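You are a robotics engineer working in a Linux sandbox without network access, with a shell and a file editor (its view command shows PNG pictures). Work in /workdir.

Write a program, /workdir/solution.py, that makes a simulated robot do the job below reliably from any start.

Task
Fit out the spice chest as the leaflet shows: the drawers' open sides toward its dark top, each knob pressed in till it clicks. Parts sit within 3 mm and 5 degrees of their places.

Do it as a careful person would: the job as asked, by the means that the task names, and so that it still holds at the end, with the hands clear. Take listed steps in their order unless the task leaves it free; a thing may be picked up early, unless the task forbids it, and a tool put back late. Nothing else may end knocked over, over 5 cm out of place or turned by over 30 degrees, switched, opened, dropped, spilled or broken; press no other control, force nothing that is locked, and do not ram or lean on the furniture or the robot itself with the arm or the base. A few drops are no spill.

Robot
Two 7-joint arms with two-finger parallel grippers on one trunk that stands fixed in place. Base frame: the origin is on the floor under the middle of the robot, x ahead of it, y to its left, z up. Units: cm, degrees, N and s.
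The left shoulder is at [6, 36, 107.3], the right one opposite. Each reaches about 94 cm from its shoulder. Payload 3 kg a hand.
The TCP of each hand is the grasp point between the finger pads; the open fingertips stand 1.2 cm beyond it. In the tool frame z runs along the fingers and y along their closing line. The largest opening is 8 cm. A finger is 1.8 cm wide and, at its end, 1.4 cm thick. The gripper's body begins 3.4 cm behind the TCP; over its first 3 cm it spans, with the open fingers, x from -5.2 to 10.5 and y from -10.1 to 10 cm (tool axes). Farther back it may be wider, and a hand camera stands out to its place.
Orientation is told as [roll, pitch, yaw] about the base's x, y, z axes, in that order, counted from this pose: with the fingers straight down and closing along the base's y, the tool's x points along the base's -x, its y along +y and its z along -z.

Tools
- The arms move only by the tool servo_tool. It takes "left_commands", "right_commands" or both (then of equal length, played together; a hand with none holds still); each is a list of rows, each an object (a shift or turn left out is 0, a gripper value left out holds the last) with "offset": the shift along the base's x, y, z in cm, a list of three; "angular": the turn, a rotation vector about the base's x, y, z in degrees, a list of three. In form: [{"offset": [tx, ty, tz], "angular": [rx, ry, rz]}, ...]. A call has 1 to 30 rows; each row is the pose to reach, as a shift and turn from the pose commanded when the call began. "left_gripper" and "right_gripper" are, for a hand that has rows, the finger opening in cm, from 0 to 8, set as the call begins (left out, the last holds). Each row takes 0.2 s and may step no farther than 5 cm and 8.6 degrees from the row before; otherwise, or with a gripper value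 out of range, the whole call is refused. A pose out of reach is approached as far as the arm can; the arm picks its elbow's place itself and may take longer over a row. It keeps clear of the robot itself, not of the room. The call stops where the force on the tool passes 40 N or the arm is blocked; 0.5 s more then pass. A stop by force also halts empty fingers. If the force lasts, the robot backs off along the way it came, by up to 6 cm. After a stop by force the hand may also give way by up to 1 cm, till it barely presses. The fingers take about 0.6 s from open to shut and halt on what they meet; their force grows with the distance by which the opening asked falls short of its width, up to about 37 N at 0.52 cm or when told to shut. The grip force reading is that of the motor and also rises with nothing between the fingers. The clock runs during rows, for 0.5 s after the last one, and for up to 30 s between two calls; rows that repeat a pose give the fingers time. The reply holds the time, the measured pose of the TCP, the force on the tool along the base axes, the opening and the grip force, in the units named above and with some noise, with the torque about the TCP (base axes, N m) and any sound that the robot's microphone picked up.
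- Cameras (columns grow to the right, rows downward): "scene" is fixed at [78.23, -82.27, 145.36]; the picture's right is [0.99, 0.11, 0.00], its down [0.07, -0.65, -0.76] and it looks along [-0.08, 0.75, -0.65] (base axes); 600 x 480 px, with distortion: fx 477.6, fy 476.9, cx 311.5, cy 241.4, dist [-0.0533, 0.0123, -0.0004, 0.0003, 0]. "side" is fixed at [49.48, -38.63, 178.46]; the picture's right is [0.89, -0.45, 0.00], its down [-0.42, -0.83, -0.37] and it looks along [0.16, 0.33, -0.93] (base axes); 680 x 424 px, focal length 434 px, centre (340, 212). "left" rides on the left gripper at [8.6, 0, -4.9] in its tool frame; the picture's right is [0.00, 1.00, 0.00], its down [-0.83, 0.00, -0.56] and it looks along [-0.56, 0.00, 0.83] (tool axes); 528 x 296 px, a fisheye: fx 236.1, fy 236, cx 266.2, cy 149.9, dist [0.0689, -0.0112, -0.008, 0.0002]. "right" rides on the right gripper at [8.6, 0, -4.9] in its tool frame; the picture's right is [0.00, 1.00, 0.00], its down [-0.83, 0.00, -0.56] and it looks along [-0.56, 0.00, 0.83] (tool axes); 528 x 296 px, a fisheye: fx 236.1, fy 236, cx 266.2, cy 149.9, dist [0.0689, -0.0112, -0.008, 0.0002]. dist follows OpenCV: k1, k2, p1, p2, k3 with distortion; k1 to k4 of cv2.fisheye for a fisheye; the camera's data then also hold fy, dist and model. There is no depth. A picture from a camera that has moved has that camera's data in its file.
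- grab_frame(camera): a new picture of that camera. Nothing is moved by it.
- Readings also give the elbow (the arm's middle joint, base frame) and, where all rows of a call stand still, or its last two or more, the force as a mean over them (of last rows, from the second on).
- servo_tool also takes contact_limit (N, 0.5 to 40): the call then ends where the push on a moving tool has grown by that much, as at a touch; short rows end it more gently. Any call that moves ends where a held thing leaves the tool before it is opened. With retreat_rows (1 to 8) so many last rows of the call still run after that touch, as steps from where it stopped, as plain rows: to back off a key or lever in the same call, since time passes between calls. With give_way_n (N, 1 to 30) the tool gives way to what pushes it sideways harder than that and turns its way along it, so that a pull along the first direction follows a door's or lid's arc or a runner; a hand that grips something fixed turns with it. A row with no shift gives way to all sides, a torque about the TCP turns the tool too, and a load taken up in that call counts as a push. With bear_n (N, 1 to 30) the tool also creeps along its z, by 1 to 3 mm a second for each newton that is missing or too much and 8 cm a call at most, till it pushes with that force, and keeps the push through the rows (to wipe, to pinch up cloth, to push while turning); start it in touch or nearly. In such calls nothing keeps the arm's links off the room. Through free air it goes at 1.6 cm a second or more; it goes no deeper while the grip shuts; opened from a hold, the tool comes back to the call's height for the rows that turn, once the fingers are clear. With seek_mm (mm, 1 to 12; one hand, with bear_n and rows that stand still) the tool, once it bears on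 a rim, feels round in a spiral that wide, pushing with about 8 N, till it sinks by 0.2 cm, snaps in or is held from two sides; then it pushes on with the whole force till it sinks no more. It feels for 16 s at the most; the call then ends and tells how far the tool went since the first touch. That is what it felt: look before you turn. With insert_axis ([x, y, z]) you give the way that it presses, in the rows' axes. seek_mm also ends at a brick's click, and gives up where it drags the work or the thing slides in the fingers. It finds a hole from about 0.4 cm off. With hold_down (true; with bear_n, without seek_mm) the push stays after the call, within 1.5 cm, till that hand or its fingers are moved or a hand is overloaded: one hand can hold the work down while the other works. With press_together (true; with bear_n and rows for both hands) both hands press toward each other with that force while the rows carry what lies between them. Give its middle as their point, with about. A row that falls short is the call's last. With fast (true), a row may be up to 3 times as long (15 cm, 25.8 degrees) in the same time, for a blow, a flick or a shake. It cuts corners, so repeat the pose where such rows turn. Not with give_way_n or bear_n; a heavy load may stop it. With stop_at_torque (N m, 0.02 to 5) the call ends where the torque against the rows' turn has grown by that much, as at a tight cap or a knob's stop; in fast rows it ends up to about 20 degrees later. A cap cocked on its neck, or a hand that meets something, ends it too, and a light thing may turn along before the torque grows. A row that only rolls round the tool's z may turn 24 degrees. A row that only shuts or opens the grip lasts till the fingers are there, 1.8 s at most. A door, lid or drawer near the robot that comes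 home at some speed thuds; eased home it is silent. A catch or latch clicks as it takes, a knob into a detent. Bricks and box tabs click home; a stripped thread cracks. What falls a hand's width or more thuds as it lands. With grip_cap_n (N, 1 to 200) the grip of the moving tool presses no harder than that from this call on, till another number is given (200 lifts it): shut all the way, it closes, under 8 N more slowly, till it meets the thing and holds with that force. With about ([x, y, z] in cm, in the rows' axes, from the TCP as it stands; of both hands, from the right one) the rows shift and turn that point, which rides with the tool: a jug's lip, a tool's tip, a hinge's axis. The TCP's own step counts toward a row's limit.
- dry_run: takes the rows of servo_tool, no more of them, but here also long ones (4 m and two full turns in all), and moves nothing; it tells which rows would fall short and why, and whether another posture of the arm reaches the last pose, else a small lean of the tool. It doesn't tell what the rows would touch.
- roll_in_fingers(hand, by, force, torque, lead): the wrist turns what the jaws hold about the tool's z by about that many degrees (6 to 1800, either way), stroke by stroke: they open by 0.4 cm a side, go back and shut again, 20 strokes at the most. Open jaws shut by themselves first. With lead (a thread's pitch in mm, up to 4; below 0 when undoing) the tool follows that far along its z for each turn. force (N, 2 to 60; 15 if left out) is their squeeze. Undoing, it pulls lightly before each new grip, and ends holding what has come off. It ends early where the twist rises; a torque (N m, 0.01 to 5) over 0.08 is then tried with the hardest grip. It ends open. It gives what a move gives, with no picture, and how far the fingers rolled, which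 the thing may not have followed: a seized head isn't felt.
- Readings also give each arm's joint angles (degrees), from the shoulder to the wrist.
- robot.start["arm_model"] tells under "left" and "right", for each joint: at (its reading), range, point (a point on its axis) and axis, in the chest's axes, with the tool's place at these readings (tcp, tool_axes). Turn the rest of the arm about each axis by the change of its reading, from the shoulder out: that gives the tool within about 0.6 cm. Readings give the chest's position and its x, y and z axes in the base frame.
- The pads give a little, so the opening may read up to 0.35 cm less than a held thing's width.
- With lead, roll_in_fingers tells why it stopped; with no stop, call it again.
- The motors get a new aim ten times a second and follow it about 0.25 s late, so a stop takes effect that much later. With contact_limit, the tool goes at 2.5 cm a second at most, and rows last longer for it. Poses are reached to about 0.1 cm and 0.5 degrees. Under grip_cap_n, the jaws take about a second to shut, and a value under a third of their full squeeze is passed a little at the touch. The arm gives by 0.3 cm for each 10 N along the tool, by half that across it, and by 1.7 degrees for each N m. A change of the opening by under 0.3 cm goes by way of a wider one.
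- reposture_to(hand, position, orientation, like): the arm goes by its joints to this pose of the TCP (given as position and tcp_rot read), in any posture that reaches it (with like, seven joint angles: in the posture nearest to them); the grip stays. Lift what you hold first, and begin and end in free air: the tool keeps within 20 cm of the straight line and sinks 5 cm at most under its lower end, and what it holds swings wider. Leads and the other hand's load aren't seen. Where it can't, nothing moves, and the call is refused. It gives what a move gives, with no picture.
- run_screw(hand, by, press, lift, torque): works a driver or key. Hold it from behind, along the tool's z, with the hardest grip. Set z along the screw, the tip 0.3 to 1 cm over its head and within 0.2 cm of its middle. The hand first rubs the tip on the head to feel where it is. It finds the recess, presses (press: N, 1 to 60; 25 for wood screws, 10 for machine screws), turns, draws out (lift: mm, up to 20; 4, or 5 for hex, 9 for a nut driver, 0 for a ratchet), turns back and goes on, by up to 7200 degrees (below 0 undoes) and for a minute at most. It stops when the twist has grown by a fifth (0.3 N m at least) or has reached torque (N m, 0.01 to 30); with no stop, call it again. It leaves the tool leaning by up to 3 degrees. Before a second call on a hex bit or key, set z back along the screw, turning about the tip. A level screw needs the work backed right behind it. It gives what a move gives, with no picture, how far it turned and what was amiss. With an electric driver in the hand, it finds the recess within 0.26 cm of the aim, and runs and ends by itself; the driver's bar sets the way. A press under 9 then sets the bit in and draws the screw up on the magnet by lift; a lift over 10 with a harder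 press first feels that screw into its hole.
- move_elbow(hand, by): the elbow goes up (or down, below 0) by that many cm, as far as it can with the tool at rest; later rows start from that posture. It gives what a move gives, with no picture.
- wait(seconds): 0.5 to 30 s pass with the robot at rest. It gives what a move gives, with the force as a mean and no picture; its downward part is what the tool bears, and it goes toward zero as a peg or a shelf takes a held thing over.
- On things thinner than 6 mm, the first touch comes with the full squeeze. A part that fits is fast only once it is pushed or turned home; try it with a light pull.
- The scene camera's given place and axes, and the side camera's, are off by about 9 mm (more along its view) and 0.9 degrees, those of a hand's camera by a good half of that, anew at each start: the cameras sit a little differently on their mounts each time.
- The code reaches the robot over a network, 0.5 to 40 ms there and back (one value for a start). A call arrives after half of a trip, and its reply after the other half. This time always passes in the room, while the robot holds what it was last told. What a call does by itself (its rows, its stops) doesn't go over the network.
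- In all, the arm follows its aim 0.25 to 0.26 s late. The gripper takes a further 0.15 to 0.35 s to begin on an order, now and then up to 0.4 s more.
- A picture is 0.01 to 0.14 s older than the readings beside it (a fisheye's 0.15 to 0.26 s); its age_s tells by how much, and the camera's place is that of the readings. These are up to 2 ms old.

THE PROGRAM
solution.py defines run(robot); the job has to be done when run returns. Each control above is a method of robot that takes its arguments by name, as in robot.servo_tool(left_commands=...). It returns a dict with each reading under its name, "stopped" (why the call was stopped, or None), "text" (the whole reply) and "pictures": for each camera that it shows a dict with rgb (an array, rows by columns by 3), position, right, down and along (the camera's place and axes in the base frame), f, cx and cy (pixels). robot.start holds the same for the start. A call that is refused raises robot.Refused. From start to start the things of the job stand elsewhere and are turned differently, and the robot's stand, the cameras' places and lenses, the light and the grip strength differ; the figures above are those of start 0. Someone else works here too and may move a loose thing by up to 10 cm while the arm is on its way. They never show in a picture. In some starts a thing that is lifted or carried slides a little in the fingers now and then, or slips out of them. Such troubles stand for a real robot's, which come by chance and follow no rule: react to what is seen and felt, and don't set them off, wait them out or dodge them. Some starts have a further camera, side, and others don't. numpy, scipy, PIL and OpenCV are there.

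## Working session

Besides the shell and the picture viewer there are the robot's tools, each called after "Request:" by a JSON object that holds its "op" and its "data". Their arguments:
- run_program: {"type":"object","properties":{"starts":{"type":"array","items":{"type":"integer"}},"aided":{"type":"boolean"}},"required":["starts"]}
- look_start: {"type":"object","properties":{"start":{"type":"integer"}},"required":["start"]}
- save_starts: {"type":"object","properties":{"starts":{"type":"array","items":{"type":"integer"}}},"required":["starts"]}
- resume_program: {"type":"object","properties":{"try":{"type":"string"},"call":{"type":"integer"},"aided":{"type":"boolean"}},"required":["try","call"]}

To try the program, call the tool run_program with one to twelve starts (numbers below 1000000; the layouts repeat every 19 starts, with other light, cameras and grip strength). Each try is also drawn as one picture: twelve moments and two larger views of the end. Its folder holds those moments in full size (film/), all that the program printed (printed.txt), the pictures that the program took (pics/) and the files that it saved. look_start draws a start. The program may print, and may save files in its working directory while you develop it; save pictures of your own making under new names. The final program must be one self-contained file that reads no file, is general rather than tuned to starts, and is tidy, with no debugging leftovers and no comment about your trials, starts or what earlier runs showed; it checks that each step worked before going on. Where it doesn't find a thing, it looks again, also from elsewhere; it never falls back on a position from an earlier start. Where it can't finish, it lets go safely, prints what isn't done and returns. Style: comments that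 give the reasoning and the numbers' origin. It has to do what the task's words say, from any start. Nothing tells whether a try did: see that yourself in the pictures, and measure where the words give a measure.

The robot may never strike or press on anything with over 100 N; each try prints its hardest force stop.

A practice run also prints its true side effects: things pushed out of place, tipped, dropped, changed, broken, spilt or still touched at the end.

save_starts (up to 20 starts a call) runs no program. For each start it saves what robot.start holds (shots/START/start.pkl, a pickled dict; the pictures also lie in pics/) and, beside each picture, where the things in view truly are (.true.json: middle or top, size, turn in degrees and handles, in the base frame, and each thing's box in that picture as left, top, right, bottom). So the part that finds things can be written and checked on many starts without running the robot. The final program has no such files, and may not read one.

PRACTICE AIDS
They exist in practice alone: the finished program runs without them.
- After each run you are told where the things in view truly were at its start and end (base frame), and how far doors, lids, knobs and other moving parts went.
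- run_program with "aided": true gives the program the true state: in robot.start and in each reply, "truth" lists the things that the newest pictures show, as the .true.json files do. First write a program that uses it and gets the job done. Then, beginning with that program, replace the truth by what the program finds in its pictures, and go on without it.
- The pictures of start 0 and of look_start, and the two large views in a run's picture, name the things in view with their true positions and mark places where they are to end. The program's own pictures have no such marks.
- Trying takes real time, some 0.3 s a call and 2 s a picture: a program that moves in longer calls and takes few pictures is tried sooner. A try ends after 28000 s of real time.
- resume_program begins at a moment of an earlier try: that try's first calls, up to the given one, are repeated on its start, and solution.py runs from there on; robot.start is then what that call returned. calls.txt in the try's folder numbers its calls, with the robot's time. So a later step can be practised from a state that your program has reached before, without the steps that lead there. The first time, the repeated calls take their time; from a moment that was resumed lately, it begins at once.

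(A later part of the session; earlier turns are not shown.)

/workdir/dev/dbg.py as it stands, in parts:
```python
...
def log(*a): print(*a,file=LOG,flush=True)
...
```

```bash
cd /workdir && cat > dev/kn.sh <<'EOF'
#!/bin/bash
grep -E "^>>|MISHAP|INJECT|STOCK|^<< (press)" /workdir/runs/$1/log.txt | sed 's/  */ /g; s/\[ /[/g; s/ \]/]/g; s/ r([^)]*)//g' | grep -v -E "advance|hand_over|review" | cut -c1-${W:-130}
EOF
chmod +x dev/kn.sh; dev/kn.sh 029_start103; echo; dev/kn.sh 030_start105 | head -60
```

```text
>> grasp left knob@[65.8 23.8 74.8] cost 3.1 w 1.8 at [66.59 23.73 75.41] [0. 1. -4.]
>> put_down left [62.54 38. 74.4]
>> grasp left knob@[64.2 38. 74.8] cost 7.8 w 1.8 at [65.33 38.04 75.6] [0. 31. -0.]
INJECT 0 [64.57 36.46 80.9]
STOCK c(71.7,-4.1,108) k(70.4,33.5,-24) k(57.1,35.9,2) k(71.1,36.5,180,t76) k(89.7,6.2,-5) k(54.7,8.2,-1)
>> fetch knob@[71.1 36.5 74.8]
>> grasp left knob@[71.1 36.5 74.8] cost 10.8 w 2.3 at [70.2 37.06 75.55] [-11. -11. -45.]
>> put_down left [67.02 6.97 74.4]
>> grasp right knob@[65.8 7.6 74.8] cost 7.6 w 1.8 at [65.03 8.43 75.6] [-23. -21. 133.]
>> insert right [-3.95 0. 6.68]
<< press right knob@[72.8 -7.4 82.2] = 
>> grasp left knob@[57.1 35.9 75.5] cost 0.4 w 1.8 at [57.09 35.88 76.75] [-0. 0. -118.]
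INJECT 1 [90.85 22.08 80.61]
STOCK c(71.6,-3.7,109) k(70.4,33.5,-24) k(66.6,11.0,-120,t114) k(89.7,6.2,-5) k(54.7,8.2,-1)
>> grasp right knob@[66.6 11. 83.9] cost 8.1 w 1.8 at [66.87 11.38 84.42] [-1. -8. 227.]
!! MISHAP grasp the knob is not where it was [66.62 11.03 83.9]
STOCK c(71.6,-3.6,109) k(70.4,33.6,-24) k(84.3,21.7,-1,t2) k(89.7,6.2,-6) k(54.7,8.2,-1)
>> grasp left knob@[70.4 33.6 75.5] cost 0.4 w 1.8 at [70.39 33.59 76.75] [0. -0. -144.]
>> insert left [-3.95 5.4 6.68]
<< press left knob@[67.7 -9.2 82.2] = 
>> grasp left knob@[54.7 8.2 75.5] cost 0.4 w 1.8 at [54.71 8.22 76.75] [0. 0. -91.]
INJECT 2 [58.43 -7.76 81.33]
STOCK c(71.6,-3.7,109) k(84.3,21.7,-1,t2) k(89.7,6.2,-6) k(59.7,-16.1,100,t76)
>> fetch knob@[59.7 -16.1 74.8]
>> grasp right knob@[59.7 -16.1 74.8] cost 8.0 w 3.0 at [59.71 -16.11 75.41] [2. -7. 15.]
>> put_down right [60.82 -24.8 74.4]
!! MISHAP put_down something is under the knob [59.95 -25.98 77.99]
STOCK c(71.6,-3.7,109) k(84.3,21.7,-1,t2) k(89.7,6.2,-6)
>> put_down right [61.38 -26.16 74.28]
>> grasp left knob@[59.9 -25.4 74.9] cost 5.4 w 1.8 at [58.92 -25.26 75.85] [1. -23. -12.]
>> insert left [3.95 -0. 6.68]
<< press left knob@[70.5 0. 82.2] = 
>> grasp left knob@[84.3 21.7 76.3] cost 3.3 w 1.8 at [84.2 21.72 77.85] [1. -2. 15.]
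INJECT 3 [90.09 33.51 79.01]
STOCK c(71.7,-3.7,109) k(74.0,13.5,-90,t115) k(89.7,6.2,-6)
>> grasp right knob@[74. 13.5 81.9] cost 2.4 w 1.8 at [73.93 13.94 81.85] [8. -26. 104.]
!! MISHAP grasp the knob is not where it was [73.99 13.46 81.95]
STOCK c(71.7,-3.7,109) k(97.8,-7.3,-91,t104) k(89.7,6.2,-6)
>> fetch knob@[97.8 -7.3 83.6]
>> uncover knob@[97.8 -7.3 83.6]
>> drag knob@[97.8 -7.3 83.6]
>> fetch knob@[97.8 -7.3 83.6]
>> uncover knob@[97.8 -7.3 83.6]
>> drag knob@[97.8 -7.3 83.6]
>> uncover knob@[89.7 6.2 75.5]
>> slide case@[71.7 -3.7 78.1] [-1. -11. 0.]
>> grasp left case@[71.7 -3.7 78.1] cost 4.3 w 3.6 at [78.85 6.2 80.78] [5. -14. -161.]
STOCK c(70.5,-14.7,108) k(97.8,-7.3,-91,t104) k(89.7,6.2,-6)
>> fetch knob@[97.8 -7.3 83.6]
>> uncover knob@[97.8 -7.3 83.6]
>> drag knob@[97.8 -7.3 83.6]
>> grasp left knob@[89.7 6.2 75.5] cost 6.8 w 1.8 at [89.23 6.26 76.9] [-4. -37. -186.]
>> insert left [3.95 5.4 6.68]
<< press left knob@[64.3 -12.7 82.2] = 
>> fetch knob@[97.8 -7.3 83.6]
>> uncover knob@[97.8 -7.3 83.6]
>> drag knob@[97.8 -7.3 83.6]
>> fetch knob@[97.8 -7.3 83.6]
>> uncover knob@[97.8 -7.3 83.6]
>> drag knob@[97.8 -7.3 83.6]
STOCK c(70.6,-14.8,108) k?(97.8,-7.3,-91,t104)
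STOCK c(70.5,-14.7,108) k(51.9,8.9,-69,t76)
>> grasp left knob@[51.9 8.9 74.8] cost 6.9 w 1.8 at [52.25 7.88 75.7] [43. 16. -69.]
!! MISHAP grasp the knob is not where it was [51.89 8.85 74.77]
STOCK c(70.5,-14.7,108) k?(51.9,8.9,-69,t76)
STOCK c(70.5,-14.7,108) k(97.7,-18.4,-180,t174)
>> fetch knob@[97.7 -18.4 85.6]
>> uncover knob@[97.7 -18.4 85.6]
>> drag knob@[97.7 -18.4 85.6]
>> fetch knob@[97.7 -18.4 85.6]
>> uncover knob@[97.7 -18.4 85.6]
>> drag knob@[97.7 -18.4 85.6]
STOCK c(70.5,-14.7,108) k?(97.7,-18.4,-180,t174)
STOCK c(70.5,-14.7,108) k(95.0,-24.2,152,t73)
>> grasp right knob@[95. -24.2 84.7] cost 6.2 w 1.8 at [94.06 -23.83 85.27] [-5. -38. -33.]
!! MISHAP grasp the fingers did not get the knob [95.12 -24.74 84.68]
STOCK c(70.5,-14.7,108) k?(95.1,-24.7,152,t73)

>> grasp left knob@[78.5 48.5 75.5] cost 0.4 w 1.8 at [78.55 48.49 76.75] [0. 0. 55.]
INJECT 0 [57.41 20.12 78.13]
STOCK c(68.8,2.5,7) k(57.7,40.6,-13) k(72.9,47.5,-7) k(98.0,13.5,-121,t36) k(90.2,16.3,16) k(67.9,20.2,-13)
>> fetch knob@[98. 13.5 77.1]
>> uncover knob@[98. 13.5 77.1]
>> drag knob@[98. 13.5 77.1]
>> grasp left knob@[72.9 47.5 75.5] cost 0.4 w 1.8 at [72.89 47.55 76.75] [0. -0. 53.]
>> insert left [-3.95 5.4 6.68]
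<< press left knob@[64.4 7.2 82.2] = 
>> fetch knob@[98. 13.5 77.1]
>> uncover knob@[98. 13.5 77.1]
>> drag knob@[98. 13.5 77.1]
>> grasp left knob@[67.9 20.2 75.5] cost 0.4 w 1.8 at [67.95 20.17 76.75] [0. -0. -103.]
INJECT 1 [85.07 24.14 79.2]
STOCK c(68.9,2.4,7) k(57.7,40.6,-13) k(98.1,13.6,-123,t36) k(90.2,16.3,16) k(84.8,24.8,136,t76)
>> fetch knob@[98.1 13.6 77.1]
>> uncover knob@[98.1 13.6 77.1]
>> drag knob@[98.1 13.6 77.1]
>> grasp left knob@[84.8 24.8 74.8] cost 4.2 w 1.8 at [84.19 25.38 75.7] [-6. -6. -44.]
>> put_down left [72.97 18.97 74.4]
>> grasp left knob@[74.1 20.1 74.8] cost 6.8 w 1.8 at [74.97 20.95 75.6] [-22. 22. 45.]
>> insert left [3.95 5.4 6.68]
<< press left knob@[72.2 8. 82.2] = 
>> fetch knob@[98.1 13.6 77.1]
>> uncover knob@[98.1 13.6 77.1]
>> drag knob@[98.1 13.6 77.1]
>> grasp left knob@[57.7 40.6 75.5] cost 0.4 w 1.8 at [57.72 40.62 76.75] [0. 0. -13.]
INJECT 2 [66.84 21.13 81.5]
STOCK c(68.9,2.5,7) k(66.8,21.1,-4) k(98.1,13.6,-123,t36) k(90.2,16.2,16)
>> fetch knob@[98.1 13.6 77.1]
>> uncover knob@[98.1 13.6 77.1]
>> drag knob@[98.1 13.6 77.1]
>> grasp left knob@[66.8 21.1 75.5] cost 0.4 w 1.8 at [66.82 21.06 76.75] [0. -0. -64.]
>> insert left [-3.95 0. 6.68]
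<< press left knob@[65.1 1.9 82.2] = 
>> fetch knob@[98.1 13.6 77.1]
>> uncover knob@[98.1 13.6 77.1]
>> drag knob@[98.1 13.6 77.1]
>> grasp left knob@[90.2 16.2 75.5] cost 3.7 w 1.8 at [89.91 16.31 76.99] [-5. -22. -14.]
INJECT 3 [85.16 -0.79 79.51]
STOCK c(68.9,2.4,7) k(98.0,13.6,-124,t36) k(90.9,-3.8,161,t76)
>> fetch knob@[98. 13.6 77.1]
>> uncover knob@[98. 13.6 77.1]
>> drag knob@[98. 13.6 77.1]
>> fetch knob@[90.9 -3.8 74.8]
>> uncover knob@[90.9 -3.8 74.8]
>> drag knob@[90.9 -3.8 74.8]
>> fetch knob@[98. 13.6 77.1]
>> uncover knob@[98. 13.6 77.1]
>> drag knob@[98. 13.6 77.1]
>> fetch knob@[90.9 -3.8 74.8]
>> uncover knob@[90.9 -3.8 74.8]
>> drag knob@[90.9 -3.8 74.8]
STOCK c(68.9,2.4,7) k(98.1,13.7,-122,t36) k(90.8,-3.7,161,t76)
>> fetch knob@[98.1 13.7 77.1]
>> uncover knob@[98.1 13.7 77.1]
>> drag knob@[98.1 13.7 77.1]
>> fetch knob@[90.8 -3.7 74.8]
>> uncover knob@[90.8 -3.7 74.8]
>> drag knob@[90.8 -3.7 74.8]
```

```bash
cd /workdir && ls && wc -l src/*.py && cat mk.sh && ls runs | tail -20
```

```text
__pycache__
crop.py
dev
mk.sh
old
pics
runs
shots
solution.py
src
start0
tmp
    83 src/10_head.py
   118 src/20_shapes.py
   169 src/25_kit.py
   145 src/27_room.py
   255 src/30_vision.py
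   289 src/40_find.py
   135 src/45_fallen.py
   224 src/50_arm.py
   267 src/60_grips.py
   276 src/70_station.py
   628 src/80_job.py
  2589 total
#!/bin/bash
# mk.sh experiment.py : build a development solution
cd /workdir; cat src/*.py dev/dbg.py "$@" > solution.py; python3 -m pyflakes solution.py 2>/dev/null | head; python3 -c "import ast;ast.parse(open('solution.py').read())"
026_start105
026_start106
026_start107
026_start108
026_start98
026_start99
027_start109
027_start110
027_start111
027_start112
027_start113
027_start114
027_start115
027_start116
027_start117
027_start118
028_start109
028_start113
029_start103
030_start105
```

```bash
cd /workdir && cat dev/mock.sh dev/kn.sh dev/lg.sh dev/ev.sh; ls dev
```

```text
#!/bin/bash
cd /workdir; (python3 dev/mock.py "list($1)[::2]" > tmp/m0.txt 2>&1 & python3 dev/mock.py "list($1)[1::2]" > tmp/m1.txt 2>&1; wait); cat tmp/m0.txt tmp/m1.txt | sort -s -n -k1,1
#!/bin/bash
grep -E "^>>|MISHAP|INJECT|STOCK|^<< (press)" /workdir/runs/$1/log.txt | sed 's/  */ /g; s/\[ /[/g; s/ \]/]/g; s/ r([^)]*)//g' | grep -v -E "advance|hand_over|review" | cut -c1-${W:-130}
#!/bin/bash
# lg.sh run pattern before after
grep -v " pic " /workdir/runs/$1/log.txt | sed "s/'hardest press[^']*',* *//; s/'stops so far[^']*',* *//; s/the force on the tool changed.*/touch/; s/ \[\]$//; s/  */ /g; s/\[ /[/g; s/ \]/]/g" | grep -B$3 -A$4 -m${5:-1} -E -- "$2" | cut -c1-${W:-190}
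#!/bin/bash
# ev.sh run pattern before after : events only
grep -E "^>>|MISHAP|INJECT|^<< (confirm|press|enter|lower)" /workdir/runs/$1/log.txt | sed 's/  */ /g; s/\[ /[/g; s/ \]/]/g' | grep -v "^<< ${SKIP:-confirm}" | grep -B$3 -A$4 -m${5:-1} -E -- "$2" | cut -c1-${W:-150}
L.py
audit.py
base.py
cam0.py
col.py
dbg.py
dims.py
drops0.pkl
drops1.pkl
e2.py
e3.py
e4.py
ed.py
edges.pkl
ev.sh
faces.py
grab.py
inj.py
kn.sh
knobs.py
layouts.pkl
lg.sh
lib.py
m1.py
m1b.py
meas.py
mock.py
mock.sh
mock2.py
mock3.py
mock4.py
mounts.pkl
plotl.py
raw.py
rawcrop.py
rp.py
show.py
t1.py
t10.py
t11.py
t12.py
t13.py
t14.py
t15.py
t16.py
t17.py
t18.py
t19.py
t2.py
t20.py
t21.py
t22.py
t23.py
t24.py
t25.py
t26.py
t27.py
t3.py
t30.py
t31.py
t32.py
t33.py
t4.py
t5.py
t6.py
t7.py
t8.py
t9.py
unused.py
v1.py
v2.py
x1.py
x2.py
x3.py
x4.py
x5.py
x6.py
x7.py
xlib.py
```

```bash
cd /workdir && time timeout 550 dev/mock.sh "range(19)" 2>&1 | cut -c1-200 | tail -40
```

```text
0 OK cpu30 t483 n241 Rsd >[70,-42] Lsd >[62,40] Rc ~case[-12,0] Lls8° Lus Ld Ld Rsd Rsd Lsd Rsd Rwd Lk Lk Lk8° Lk8° Lk15° 
1 OK cpu27 t425 n213 Lc ~case[-5,0] Lus ~rest[-1,0] Lls Lus Ld Ld Rsd Rsd Rsd Rsd12°sk10(4.7) Rwd8° Lk nw Lk nw Lk nw Lk nw Rk15°(3.7) 
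2 OK cpu16 t449 n227 Rwd >[62,-22] Lc ~case[-4,0] Lus ~rest[-4,1] Lls Lus Ld Ld Rsd Rsd Rsd Rsd Rwd8° Lk Lk Lk Lk Lk15° 
3 OK cpu20 t501 n240 Rsd >[78,-38] Rk23°(5.6) >[68,20] Lc8° ~case[-11,-12] Lus ~rest[-3,1] Lls4°sk4 Lus Ld Ld Rsd Rsdx Rsd15° Rsd15° Rwd8° Lk Lk Lk Lk Lk15° 
4 OK cpu16 t430 n211 Lus ~rest[-5,1] Lls Lus ~rest[1,0] Lus Ld Ld Rsd Rsd Rsd8° Rsd15°x Rwd Lk nw Lk Lk Lk Lk8° 
5 OK cpu15 t454 n226 Rk22°(4.1) >[60,-34] Lc ~case[-3,-1] Lus ~rest[-2,0] Lls Lus Ld Ld Rsd Rsd Rsd8° Rsd15°x Rwd8° Rk Lk Lk Lk Lk8° 
6 OK cpu16 t491 n241 Rk >[66,-34] nw Lk >[70,42] nw Lc ~case[-7,0] Lls Lus Ld Ld Rsd Rsd Rsdx Rsd15°x Lwd8° Rk Lk Lk Lk Lk15° 
7 OK cpu11 t409 n206 Lc ~case[-4,-2] Lus ~rest[-3,0] Lls8° Lus Ld Ld Lsd Rsd Rsd Rsd15°x(3.4) Rwd Lk nw Lk nw Lk Lk Lk37°(6.3) 
8 OK cpu14 t456 n231 Lus ~rest[-3,0] Lls Lus Ld Ld Rsd Rsd Rsd Rsd15°x Rwd Lk Lk Lk Rk Rc(5.0) ~case[-1,-12] Lk38°(7.6) 
9 OK cpu17 t491 n234 Rsd >[62,-36] Rsd >[72,-44] Lc ~case[-4,-3] Lls Lus Ld Ld Rsd Rsd Rsdx Rsdx Rwd9°sk5 Lk Lk Lk Lk Rk15° 
10 OK cpu14 t450 n219 Rwd >[66,-44] Lc ~case[-5,0] Lls Lus Ld Ld Rsd Rsd Rsd Rsd31°sk10(7.7) >[80,-22] Rsd8° Rwd Lk nw Lk nw Lk Lk Lk23°(3.7) 
11 OK cpu20 t467 n236 Lk8° >[60,46] nw Lus ~rest[-5,0] Lls Lus ~rest[1,0] Lus Ld Ld Rsd Rsd Rsd8° Rsdx Rwd Lk Lk Lk Lk Rc(3.2) ~case[0,-7] Lk 
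12 OK cpu14 t472 n229 Rk23°(4.6) >[60,-26] Lc ~case[-4,-2] Lus ~rest[-1,1] Lls8° Lus Ld Ld Lsd Rsd Rsd15°x Rsd22°(3.4) >[80,-24] Rsd Rwd8° Rk nw Lk nw Lk Lk Lk23°(3.3) 
13 OK cpu14 t466 n223 Rwd >[62,-30] Lc ~case[-5,0] Lls8° Lus Ld Ld Lsd Rsd Rsd Rsd25°sk10(7.2) Rwd Lk nw Lk Lk8° Lk8° Rk15° 
14 OK cpu15 t401 n201 Lus ~rest[-3,0] Lls8° Lus Ld Ld Rsd Rsd Rsd15°(3.9) Rsd30°x(8.5) Rwd Lk nw Lk Lk nw Lk nw Lk23°(4.7) 
15 OK cpu17 t522 n256 Lk >[70,42] nw Rk30°(8.4) >[64,-46] nw Rk >[78,-36] nw Lc ~case[-7,0] Lus ~rest[-2,2] Lls8° Lus Ld Ld Rsd Lsd Rsd Rsd8° Rwd8° Lk Rk nw Rk Lk8° nw Lk23°(3.1) 
16 OK cpu14 t446 n232 Rsd >[80,-48] nw Lk >[72,34] nw Rc ~case[-10,1] Lus ~rest[-1,1] Lls8° Lus Ld Ld Rsd Rsd Rsd Rsd15° Rwd Lk nw Lk Lk8° nw Lk15°(3.7) Lk45°(9.6) 
17 OK cpu15 t497 n246 Lk23°(4.3) >[76,42] nw Rk8° >[76,-44] nw Lc ~case[-6,0] Lus ~rest[-4,0] Lls Lus Ld Ld Rsd Rsd Rsd Rsd15°x Rwd8° Lk Lk Lk Rk Lk 
18 OK cpu13 t451 n216 Rwd >[62,-24] Rsd >[66,-40] Lc ~case[-9,-11] Lls Lus Ld Ld8° Rsd Rsd Rsd7° Rsd8°x nw Rwd Lk nw Lk Lk Lk8° Lk23°(3.1) 
real	2m44.114s
user	5m6.482s
sys	0m1.495s
```

```bash
cd /workdir && cat src/80_job.py
```

```text
# ---------------------------------------------------------------------------------------------
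# The job
# ---------------------------------------------------------------------------------------------
TOUCH = 2.5  # N; five times the force reading's noise, and too little to push the case away
HOVER = 6.5  # above a thing that is to be touched: a part that sticks in its opening stands that high
# How a part may lie in the fingers (tool axes): the pads leave it free only to slide and pivot between them.
PLAY = np.array([0.3, 0.05, 0.3, 0.3, 3.0, 0.3])
ASKEW = np.array([0.3, 0.15, 0.3, 6.0, 3.0, 1.3])  # if it has jammed between them
# Ever wider searches for a held part: its play, a pivot to begin with, the spans of align(), and
# by how much the result has to be better for that.
SEARCHES = ([(PLAY, 0, (), 0.0), (PLAY, 0, (0.9, 0, 0.9, 0, 9, 0), 0.05), (ASKEW, 0, (0.9, 0, 0.9, 9, 9, 0), 0.1)]
            + [(PLAY, pivot, (1.8, 0, 1.8, 0, 9, 0), 0.18) for pivot in (0, -17, 17, -34, 34, -51, 51, -68, 68)])
GAUGED = 0.5  # share of a held part's edges that show; where it is rightly gauged, 0.6 and more do


def spare_of(kind):
    """How far above its seat a part may be let go, where the fingers have no room to follow it."""
    return 0.15 if kind == 'knob' else 2.8


class Job(Station):
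    """Every action is planned anew from what is known, so that the work goes on after any mishap."""

    def __init__(self, robot):
        super().__init__(robot)
        self.drawn = np.zeros(3)  # how far the rest has been drawn from its place
        self.failed = collections.Counter()  # how often each means of regrasping has failed with each part

    def loose(self, kind):
        return [thing for thing in self.all(kind) if not thing.host]

    def seats(self, part):
        return [self.case.pose @ place @ turn for place in self.vacant(part.kind) for turn in part.symmetries()]

    def holds(self, things):
        holders = [hand for hand in self.hands if hand.held in things]
        return [Holds(hand, thing, self.obstacles(thing)) for thing in things for hand in holders or self.hands
                if hand.held in (thing, None) and (hand.held or not holders) and not thing.lost]

    # -----------------------------------------------------------------------------------------
    # Taking and leaving
    # -----------------------------------------------------------------------------------------
    def grasp(self, plan):
        hand, thing = plan.hand, plan.thing
        self.clear_for(hand, [thing.pose @ plan.pick])
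        self.travel(hand, backed_off(thing.pose @ plan.pick, 7), opening_for(plan.width))
        hand.failures.append(thing.pose @ plan.pick)  # until it has worked
        self.expect(thing, [hand.look()])
        arrived = self.reach(plan, backed_off)
        # It may have been moved while the hand came down.
        views = [hand.look()]
        gone = self.confirm(thing, views) < 0.6 * DOUBTED[thing.kind] and support(thing, views, self.scene)[1] > 15
        astray = np.linalg.norm((thing.pose @ plan.pick - hand.tool)[:3, 3]) > 1.0
        self.pinch(plan, arrived and not astray and not gone, backed_off)

    def reach(self, plan, off):
        """Bring the open fingers round a thing, from the side that `off` leads to.  Tells whether
        nothing stopped them."""
        hand, pick = plan.hand, plan.thing.pose @ plan.pick
        hand.settle(off(pick, 2.6))
        hand.move(pick, pace=0.1, contact_limit=5)
        return np.linalg.norm((pick - hand.tool)[:3, 3]) < 0.4

    def pinch(self, plan, ready, off):
        """Shut the fingers if they are ready, and withdraw unless they then have the thing."""
        hand, thing = plan.hand, plan.thing
        if ready:
            hand.set_opening(0)
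            askew = thing.kind == 'knob' and abs(plan.grip[2, 1]) > 0.01  # it may turn as the fingers meet it
            if hand.opening > 1 if askew else abs(hand.opening - plan.width + 0.05) < 0.3:
                miss = to_local(hand.tool, (thing.pose @ plan.pick)[:3, 3]) * [1, 0, 1]  # the fingers centre it
                hand.held, hand.hold, hand.width = thing, shifted(inverse(plan.grip), miss), hand.opening
                hand.failures.pop()
                return
            hand.set_opening(opening_for(plan.width))
        hand.move(off(hand.aim, 5))
        raise Mishap(f'the fingers did not get the {thing.kind}', thing.middle)

    def take(self, plan):
        if not plan.hand.held:
            self.grasp(plan)
            self.lift(plan.hand)

    def lift(self, hand):
        hand.move(shifted(hand.aim, 2.5 * UP), pace=0.15)

    def release(self, hand, off=backed_off, distance=3):
        hand.held = None
        hand.set_opening(opening_for(hand.width))
        hand.move(off(hand.aim, distance), pace=0.3)

    def watch(self, hand, lowest):
        """Bring the other hand's camera to where it sees the held part's broad side, since the hand's
        own camera sees it only edge on.  Tells whether it got to such a place."""
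        part, watcher = hand.held, hand.other
        corners = to_local(hand.tool, part.middle + np.minimum(0.8 * (part.corners - part.middle), [9, 9, -0.4]))
        target = np.r_[part.middle[:2], part.corners[:, 2].min()]
        boxes = hand_boxes(hand.opening) + [[-0.3] * 3, [0.3] * 3]
        shown = np.array([1 - behind(boxes, eye, corners).mean() for eye in to_local(hand.tool, EYES + target)])
        merits = 2 * shown * np.abs(unit(EYES) @ hand.tool[:3, 1]) - 0.01 * np.linalg.norm(EYES, axis=1)
        busy = hand.solids([shifted(hand.tool, UP), lowest]).reshape(-1, 5, 3)
        cost, tool = viewpoint(watcher, target, merits, np.concatenate([busy, self.walls]))
        arrived = cost < 0 and bool(self.way(watcher, tool, 8.0)) and self.tries(self.travel, watcher, tool, 8.0)
        if gaps(watcher.solids(), busy)[0] < 1.0:  # the arm picks its elbow's place itself
            self.park(watcher, False)
            return False
        return arrived

    def gauge(self, hand, watched, hosts=()):
        """Measure how the part lies in the fingers, in the same pictures as what it is to go into."""
        part, views = hand.held, [hand.look()]
        if watched:
            views.append(hand.other.look())
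            views[1].slack = 5 * SHAKE  # the arms do not agree with each other as well as each with itself
        if hosts:
            self.expect(self.case, views)
        start, trials = [thing.pose for thing in (part, *hosts)], []
        for play, pivot, spans, doubt in SEARCHES:
            if len(trials) > 1 and max(merit for merit, _ in trials) > GAUGED:
                break
            for thing, frame in zip((part, *hosts), start):
                thing.pose = frame
            part.pose = hand.tool @ pose(turn=(0, pivot, 0)) @ hand.hold
            if spans:
                align(Freedom(part, hand.tool, play), views, self.scene, spans)
            freedoms = [sliding(host, 0.3, 1) if host is self.case else sliding(host, 0.1, 0.5) for host in hosts]
            fit([Freedom(part, hand.tool, play)] + freedoms, views, self.scene, (3, 2, 1.2, 1.0))
            trials.append((support(part, views, self.scene)[0] - doubt, [thing.pose for thing in (part, *hosts)]))
        merit, frames = max(trials, key=lambda trial: trial[0])
        for thing, frame in zip((part, *hosts), frames):
            thing.pose = frame
            if thing.host:
                thing.place = inverse(thing.host.pose) @ frame
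        self.carry_along()
        hand.hold = inverse(hand.tool) @ part.pose
        if 'drawer' in part.kind and merit > GAUGED:
            read_faces(part, views, self.scene)
            if part.signs[0] > part.signs[1]:
                part.turn_round()
                hand.hold = inverse(hand.tool) @ part.pose
                raise Mishap(f'the {part.kind} is the other way round')
        if np.linalg.norm(turn_between(start[0], part.pose)) > 14:  # the hand may have no room to make up for it
            raise Mishap(f'the {part.kind} has turned in the fingers')
        return merit

    def put_down(self, hand, goal):
        part, hand.held.place = hand.held, None
        self.clear_for(hand, [goal @ inverse(hand.hold)])
        self.travel(hand, shifted(goal, 2 * UP) @ inverse(hand.hold))
        self.gauge(hand, self.watch(hand, goal @ inverse(hand.hold)))
        hand.settle(shifted(goal, 0.5 * UP) @ inverse(hand.hold))
        hand.creep(1.5, TOUCH)
        if part.middle[2] - to_world(goal, part.centre)[2] > 0.6:
            hand.failures.append(hand.tool)
            self.lift(hand)
            raise Mishap(f'something is under the {part.kind}', part.middle)
        self.release(hand, distance=7)
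        part.pose = goal
        self.expect(part, [hand.look()])

    # -----------------------------------------------------------------------------------------
    # Fitting
    # -----------------------------------------------------------------------------------------
    def insert(self, hand, place):
        """Fit the held part, whose seat is `place` in the case's frame."""
        part, entry = hand.held, entry_of(hand.held.kind)
        host, part.place, hand.clicked = self.case, place, False
        if part.kind == 'knob':
            host = min(self.all('small drawer', 'wide drawer'), key=lambda drawer: np.linalg.norm((drawer.place - place)[:3, 3]))
            place = inverse(host.place) @ place
            place[:2, 3] = 0

        def tool_at(height):
            return shifted(host.pose @ place @ inverse(hand.hold), height * UP)

        def height():
            return part.pose[2, 3] + (part.pose[2, :3] @ part.centre) - Thing(part.kind, host.pose @ place).middle[2]

        hosts = list(dict.fromkeys([self.case, host]))
        self.clear_for(hand, [tool_at(0)])
        self.travel(hand, tool_at(entry + 2))
        watched = self.watch(hand, tool_at(0))
        for attempt in range(4):
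            self.gauge(hand, watched, hosts)
            hand.settle(tool_at(entry + 0.3))
            if self.enter(hand, entry, height, attempt) and self.lower(hand, watched, hosts, tool_at, height):
                break
            hand.move(shifted(hand.aim, (entry + 2 - height()) * UP), pace=0.2)
        else:
            hand.failures.append(tool_at(spare_of(part.kind)))
            raise Mishap(f'the {part.kind} does not go in', self.case.middle)
        self.release(hand)
        part.host, part.place = self.case, inverse(self.case.pose) @ host.pose @ place
        self.carry_along()
        self.press(hand, part)

    def enter(self, hand, entry, height, attempt):
        """Start the part in its opening.  Where it meets a rim, feel for the opening."""
        kind = hand.held.kind
        bite = min(0.9, entry - 0.15)
        if not hand.creep(0.3 + bite, TOUCH) or hand.clicked or height() < entry - 0.6:
            return True
        if kind == 'knob' or kind == 'divider' and attempt:
            hand.play([hand.aim], bear_n=4, seek_mm=4, insert_axis=[0, 0, -1])
        else:
            # Along the part's length is where the gauging is least sure.
            along, across = hand.held.pose[:3, :2].T
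            phase = np.linspace(0, 2 * np.pi, 25)[1:]
            hand.play([shifted(hand.aim, 0.3 * np.sin(angle) * along + 0.08 * attempt * np.sin(4 * angle) * across)
                       for angle in phase], bear_n=3)
        return hand.clicked or height() < entry - 0.6

    def lower(self, hand, watched, hosts, tool_at, height):
        """Take a started part down as far as the fingers have room.  Tells whether it got there."""
        part = hand.held
        if part.kind == 'knob':
            hand.creep(max(0.1, height() + 0.3), 8)
            # The click counts for more than the gauged height: lifted now, it would take its drawer along.
            return hand.clicked or height() < 0.3
        # One end may have stayed on the rim, with the part pivoting in the fingers.
        self.gauge(hand, watched, hosts)
        if height() > DEPTH - 0.5 or np.linalg.norm(turn_between(hand.tool, tool_at(0))) > 2:
            return False
        heights = np.arange(0, spare_of(part.kind) + 0.1, 0.2)
        room = gaps(arm_solids(hand.side, np.array([tool_at(h) for h in heights]), opening_for(hand.width)), self.obstacles())
        lowest = heights[np.argmax(np.r_[room[:-1] > 0.1, True])]
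        hand.move(shifted(hand.aim, min(0.0, lowest - height()) * UP), pace=0.08, contact_limit=7)
        return height() < lowest + 1.0

    def hover(self, points, obstacles):
        """Bring shut fingers over the first of the points, turned so that they could touch all of them.
        Returns the hand, or None."""
        tools = np.array([shifted(POKES, point + 0.6 * UP) for point in points])
        options = []
        for hand in self.hands:
            above = shifted(tools[0], HOVER * UP)
            costs = strain(hand.side, above) + hand.reluctance(above) + np.mean([poking(hand, row, obstacles) for row in tools], axis=0)
            options.append((costs.min(), hand, tools[:, costs.argmin()]))
        cost, hand, path = min(options, key=lambda option: option[0])
        if np.isinf(cost):
            return None
        self.clear_for(hand, path)
        self.travel(hand, shifted(path[0], HOVER * UP), 0.0)
        return hand

    def press(self, hand, part):
        """Press a part home with the shut fingertips, which also feel whether it is all the way down."""
        top = part.corners[:, 2].max()
        tips = solids(hand_boxes(0.0)[FINGERS], hand.tool)
        under = hand.tool[2, 3] - (tips[:, 3, 2] - (np.abs(tips[:, :3, 2]) * tips[:, 4]).sum(axis=1)).min()
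        target = hand.tool.copy()
        target[:3, 3] = np.r_[part.middle[:2] - FINGERTIP * hand.tool[:2, 2], top + under]
        hand.set_opening(0)
        hand.move(shifted(target, max(2.5, hand.aim[2, 3] - target[2, 3]) * UP))
        hand.move(shifted(target, 0.4 * UP), pace=0.08, contact_limit=6)
        for force in (8, 20):
            touched = hand.creep(hand.tool[2, 3] - target[2, 3] + 0.7, force)
            proud = hand.tool[2, 3] - target[2, 3]  # at home it is within 0.1 of nothing
            if not touched or proud < 0.18 and (hand.clicked or part.kind != 'knob'):
                break
        hand.move(shifted(hand.aim, 4 * UP))
        part.home = bool(touched) and -0.5 < proud < 0.28
        if not part.home:
            part.host, part.place, part.lost = None, None, True
            raise Mishap(f'the {part.kind} is not felt at home', part.middle)

    # -----------------------------------------------------------------------------------------
    # Making room
    # -----------------------------------------------------------------------------------------
    def stands(self, holds, rank, reserved):
        """Poses in which a part could be left, with their costs: spot by spot, the best first."""
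        part = holds[0].thing
        spots = np.array([[x, y, TABLE] for x in range(58, 82, 2) for y in range(-48, 49, 2)], float)
< truncated lines 274-361 >
...ray > 4.3) * (0.5 + 0.1 * astray)
        ends = solids(base.bounds, shifted(np.tile(base.pose, (len(shifts), 1, 1)), shifts))
        costs += 9 * (gaps(ends, reserved) < 0.5)
        order = np.flatnonzero(costs <= costs[length == 0])
        sweeps = np.repeat(ends[order], 9, axis=1)
        sweeps[:, :, 3] -= np.linspace(0, 1, 9)[:, None] * shifts[order, None]
        riders = [thing for thing in self.standing if base is self.rest and self.rests(thing)]
        blocking = {}
        for thing in self.standing:
            if thing is not base and thing not in riders and not thing.lost:
                shape, now = solids_of([thing]), gaps(ends[length == 0], solids_of([thing]))[0]
                # Beside the case there must also be room for the hand that is to take it.
                room = {'knob': 4.2, 'small drawer': 2.6, 'wide drawer': 2.6}.get(thing.kind, 1) if base is self.case else 0.5
                blocking[thing] = (gaps(sweeps, shape) < min(0.7, now - 0.05)) | (gaps(ends[order], shape, 5.0) < min(room, now - 0.05))
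                costs[order] += blocking[thing] * (1.0 if thing.kind in STEPS and thing.kind not in BOARDS else 99)
        for k in np.argsort(costs[order])[:40]:
            if length[order[k]] == 0:
                break
            blockers = [thing for thing in blocking if blocking[thing][k]]
            if any(self.set_aside(thing, sweeps[k]) for thing in blockers):
                return True
            if not blockers and self.slide(base, riders, shifts[order[k]]):
                return True
        return False

    def rests(self, thing):
        """Whether it is a board that stands in the rest."""
        return thing.kind in BOARDS and abs(thing.corners[:, 2].min() - TABLE - REST_FLOOR) < 0.3 and abs(thing.pose[2, 2]) > 0.99

    def slide(self, base, riders, shift):
        """Draw the case by a wall, or the rest by a board in it, along the bench."""
        plans = []
        for handle in riders or [base]:
            others = self.obstacles(handle)
            for hand in self.hands:
                holds = Holds(hand, handle, others)
                holds.obstacles = self.obstacles(base, *riders, fitted=base is not self.case)
                # The less the pull turns it, the better the grip holds.
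                lever = np.cross((handle.pose @ holds.grips)[:, :3, 3] - base.middle, unit(shift))[:, 2]
                holds.costs = holds.costs + 0.15 * np.abs(lever) + 0.5 * (handle.kind == 'divider')
                plans.append(None if hand.held else holds.best([shifted(handle.pose, shift)]))
        plan = cheapest(plans)
        if not plan:
            return False
        hand = plan.hand
        self.clear_for(hand, [plan.goal @ plan.grip])
        self.grasp(plan)
        goal = shifted(hand.aim, shift)
        start, before = plan.thing.pose, {thing: thing.pose for thing in [base] + riders}
        try:
            hand.move(goal, pace=0.1, contact_limit=15)
        finally:
            shift = (plan.thing.pose - start)[:3, 3] * [1, 1, 0]
            self.drawn += shift * (base is self.rest)
            for thing, frame in before.items():
                thing.pose = shifted(frame, shift)
            self.carry_along()
            if hand.held:
                self.release(hand)
        self.review(base.middle)
        return True

    def case_needs(self):
        """For each side, the places still to be filled with boards or drawers that lie nearer to that arm."""
        needs = collections.defaultdict(list)
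        for kind in list(STEPS)[:-1]:
            middles = [thing.middle for thing in self.loose(kind) if not thing.lost]
            if middles:
                side = 'left' if np.mean(middles, axis=0)[1] > 0 else 'right'
                needs[side] += [to_world(self.case.pose, place[:3, 3] + (DEPTH + 4) * UP) for place in self.vacant(kind)]
        return needs

    def uncover(self, part):
        """Move something that keeps the hands from gripping or touching a part.  Tells whether anything
        was done."""
        fixed = np.concatenate([solids_of(self.all('rest', 'rack')), self.walls])
        movable = [thing for thing in self.standing if thing is not part and not thing.lost and thing.kind not in ('rest', 'rack')]
        trouble = [5 if thing.kind in BOARDS else 3 for thing in movable]
        ways = scoops(part) if part.kind == 'knob' and not part.upright else None
        options = []
        for hand in self.hands:
            holds, touches = Holds(hand, part, fixed, ways=ways), shifted(POKES, part.top + 0.6 * UP)
            costs = np.r_[holds.costs, (12 if ways else 5) + poking(hand, touches, fixed)]
            arms = arm_solids(hand.side, np.concatenate([part.pose @ holds.picks, touches]),
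                              np.r_[opening_for(holds.widths), np.zeros(len(touches))])[np.isfinite(costs)]
            blocks = np.array([gaps(arms, solids_of([thing]), 0.1) < 0 for thing in movable]).T
            options += zip(costs[np.isfinite(costs)] + blocks @ trouble, arms, map(tuple, blocks), itertools.repeat(hand))
        tried = set()
        for _, arm, blocked, hand in sorted(options, key=lambda option: option[0]):
            if (blocked, hand) not in tried and len(tried) < 6 and any(blocked):
                tried.add((blocked, hand))
                for thing in itertools.compress(movable, blocked):
                    if self.make_way(thing, {}, grown(arm, 1.5)) if thing is self.case else self.set_aside(thing, arm, [0]):
                        return True
        return False

    def way_out(self, part):
        """Shifts that lead a part round the other things to a place where a hand can grip it from above."""
        steps = np.arange(-24, 25, 2.0)
        shifts, here = np.dstack(np.meshgrid(steps, steps, [0], indexing='ij')), (len(steps) // 2,) * 2
        others = np.concatenate([self.obstacles(part), solids(self.case.bounds, self.case.pose)])

        def everywhere(frame):
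            return shifted(np.tile(frame, (len(steps) ** 2, 1, 1)), shifts.reshape(-1, 3))

        bedded, ends = part.bedded()[0], []
        grips, widths, costs = grips_of(part.kind)
        tools = bedded @ grips
        costs = costs + np.where(gaps(solids(hand_boxes(widths), tools), BENCH_TOP) > 0.05, (posture('left', tools)[2] / 25) ** 2, np.inf)
        for k, side in itertools.product(np.argsort(costs)[:6], SHOULDER):
            ends.append(strain(side, everywhere(tools[k])) + crowding(side, everywhere(tools[k]), np.full(len(steps) ** 2, widths[k]),
                                                                      grown(others, 0.7)))
        room, gap = (gaps(solids(part.bounds, everywhere(frame)), others) for frame in (bedded, shifted(part.pose, 0.3 * UP)))
        ends, gap = np.where(room > 0.5, np.min(ends, axis=0), np.inf).reshape(shifts.shape[:2]), gap.reshape(shifts.shape[:2])
        tolls = 0.3 + 3 * np.maximum(0, min(0.3, gap[here]) - gap) ** 2  # it may brush past things, but not go through them
        tolls[part.corners[:, 0].min() + shifts[..., 0] < min(self.front + 3, part.corners[:, 0].min())] = np.inf
        costs, ends[here] = ends, np.inf
        for _ in range(2 * len(steps)):
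            costs = np.minimum(ends, ndimage.minimum_filter(costs + tolls, 3, mode='constant', cval=np.inf))
        cells = [here]
        while costs[cells[-1]] < min(ends[cells[-1]], 20):
            near = [cell for cell in np.ndindex(costs.shape) if np.abs(np.subtract(cell, cells[-1])).max() == 1]
            cells.append(min(near, key=lambda cell: costs[cell] + tolls[cell] + 1e-3 * np.hypot(*np.subtract(cell, cells[-1]))))
        return shifts[tuple(np.transpose(cells))]

    def drag(self, part):
        """Draw a part that offers no grip into the open, with the fingertips resting on it.  Tells
        whether there was a way to."""
        shifts = [] if self.rests(part) else self.way_out(part)
        for count in range(len(shifts), 1, -1):
            hand = self.hover(part.top + shifts[:count], self.obstacles(part))
            if hand:
                hand.move(shifted(hand.aim, -(HOVER - 1.2) * UP), pace=0.15, contact_limit=4)
                hand.creep(2.5, TOUCH)
                rows = hand.route([shifted(hand.aim, shift) for shift in shifts[1:count]], 0.3, hand.aim)
                hand.play(rows[:30], bear_n=3)
                before = part.middle
                part.pose, part.lost = shifted(part.pose, (hand.tool[:3, 3] - part.top) * [1, 1, 0]), True
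                hand.move(shifted(hand.aim, 5 * UP))
                self.review(part.middle)
                if np.linalg.norm(part.middle - before) < 0.7:
                    raise Mishap(f'the {part.kind} has not come along')
                return True
        return False

    # -----------------------------------------------------------------------------------------
    # The steps
    # -----------------------------------------------------------------------------------------
    def fit_one(self, parts):
        """Take one of the parts to a place of its kind, if a single grip does for that."""
        kind = parts[0].kind
        plan = cheapest(hold.best(self.seats(parts[0]), spare=spare_of(kind), most_lean=46 if kind == 'knob' else 32) for hold in self.holds(parts))
        if plan:
            place = inverse(self.case.pose) @ plan.goal
            self.take(plan)
            self.insert(plan.hand, place)
        return bool(plan)

    def stand_up(self, part):
        return self.set_aside(part, ranks=[0])

    def fetch(self, knob):
        """Carry a knob that lies far off, or close to something, into the open just as it lies."""
        ways = scoops(knob)
        return self.set_aside(knob, ranks=[3], holds=[Holds(hand, knob, self.obstacles(knob), ways=ways) for hand in self.hands])

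    def regrasp(self, part):
        """Make a part easier to fit, by the first means that there is.  One that has failed twice goes
        to the end of the list.  Tells whether there was any."""
        means = [self.stand_up, self.hand_over, self.set_aside]
        if not any(hand.held for hand in self.hands):
            if part.upright:  # it would fall over if it were dragged
                means += [self.uncover, self.drag]
            elif part.kind == 'knob':  # it may roll from under the fingertips
                means += [self.fetch, self.uncover, self.drag]
            else:
                means += [self.drag, self.uncover]
        for way in sorted(means, key=lambda way: self.failed[way, part] // 2):
            self.failed[way, part] += 1  # until it has worked
            done = way(part)
            self.failed[way, part] -= 1
            if done:
                return True
        return False

    def advance(self, kind):
        """Do the next thing that brings a part of this kind nearer to its place."""
        held = [hand.held for hand in self.hands if hand.held]
        for part in self.all(kind):
            if part.host and not part.home and not held:
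                hand = self.hover([np.r_[part.middle[:2], part.corners[:, 2].max()]], self.obstacles(fitted=False))
                if not hand:
                    raise Mishap(f'no finger gets to the {kind}', part.middle)
                self.press(hand, part)
                return
        over_case = solids(self.case.bounds + [[1, 1, 0], [-1, -1, 9]], self.case.pose)
        strays = [thing for thing in self.standing
                  if thing.kind in STEPS and not thing.lost and gaps(solids_of([thing])[None], over_case)[0] < 0]
        parts = held or strays or [thing for thing in self.loose(kind) if not thing.lost]
        if self.case.lost or not parts:
            raise Mishap(f'the {"case" if self.case.lost else kind} is not to be seen', self.case.middle)
        # One that has fallen is the hardest to fit, so it gets the first choice of places.
        fallen = [part for part in parts if not part.upright]
        if not (held or strays or fallen):
            tops = [part.middle + (part.half[2] + 1) * UP for part in parts if self.rests(part)]
            if (self.make_way(self.case, self.case_needs())
                    or tops and self.make_way(self.rest, {'left' if tops[0][1] > 0 else 'right': tops})):
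                return
        for group in (fallen, parts):
            due = [part for part in group if part.kind == kind]
            if due and self.fit_one(due) or any(map(self.regrasp, group)):
                return
        raise Mishap(f'no grip gets the {parts[0].kind} to its place', parts[0].middle)

    def inspect(self):
        """Look the finished chest over.  A knob that is not seen in its place is felt for again."""
        views = self.look_round(self.case.middle, (140, 220))
        self.expect(self.case, views)
        for knob in self.all('knob'):
            knob.home = rating(knob, views, self.scene) > DOUBTED['knob']

    def work(self):
        """Go on until all is fitted, or until too many actions or mishaps have not got one more part in."""
        place, inspected, most, actions, mishaps = None, False, 0, 0, 0
        while actions < 25 and mishaps < 8:
            undone = [kind for kind in STEPS for part in self.all(kind) if not part.home]
            if len(self.things) - len(undone) > most:
                most, actions, mishaps = len(self.things) - len(undone), 0, 0
            actions += 1
            try:
                if self.front is None:
                    self.survey()
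                elif place is not None:
                    self.review(place)
                elif undone:
                    self.advance(undone[0])
                elif not inspected:
                    self.inspect()
                    inspected = True
                else:
                    return
                place = None
            except Mishap as mishap:
                print(f'Trouble: {mishap}.')
                place, mishaps = mishap.place, mishaps + 1

    def finish(self):
        """Leave nothing in the hands and the hands clear, and tell how things stand."""
        for hand in self.hands:
            if hand.held:
                self.tries(self.set_aside, hand.held)
            if hand.held:  # let it down where it is, until it rests on something
                self.tries(lambda: hand.move(shifted(hand.aim, (TABLE - hand.held.corners[:, 2].min()) * UP),
                                             pace=0.1, contact_limit=4))
                self.tries(self.release, hand)
        for hand in self.hands:
            if not self.tries(self.park, hand):
                self.tries(hand.move, raised(hand.side, hand.aim, 100))
        undone = [part.kind for part in self.all(*STEPS) if not part.home]
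        print('Not fitted: ' + ', '.join(undone) + '.' if undone else 'The chest is fitted out.')


def run(robot):
    job = Job(robot)
    try:
        job.work()
    finally:
        job.finish()
```

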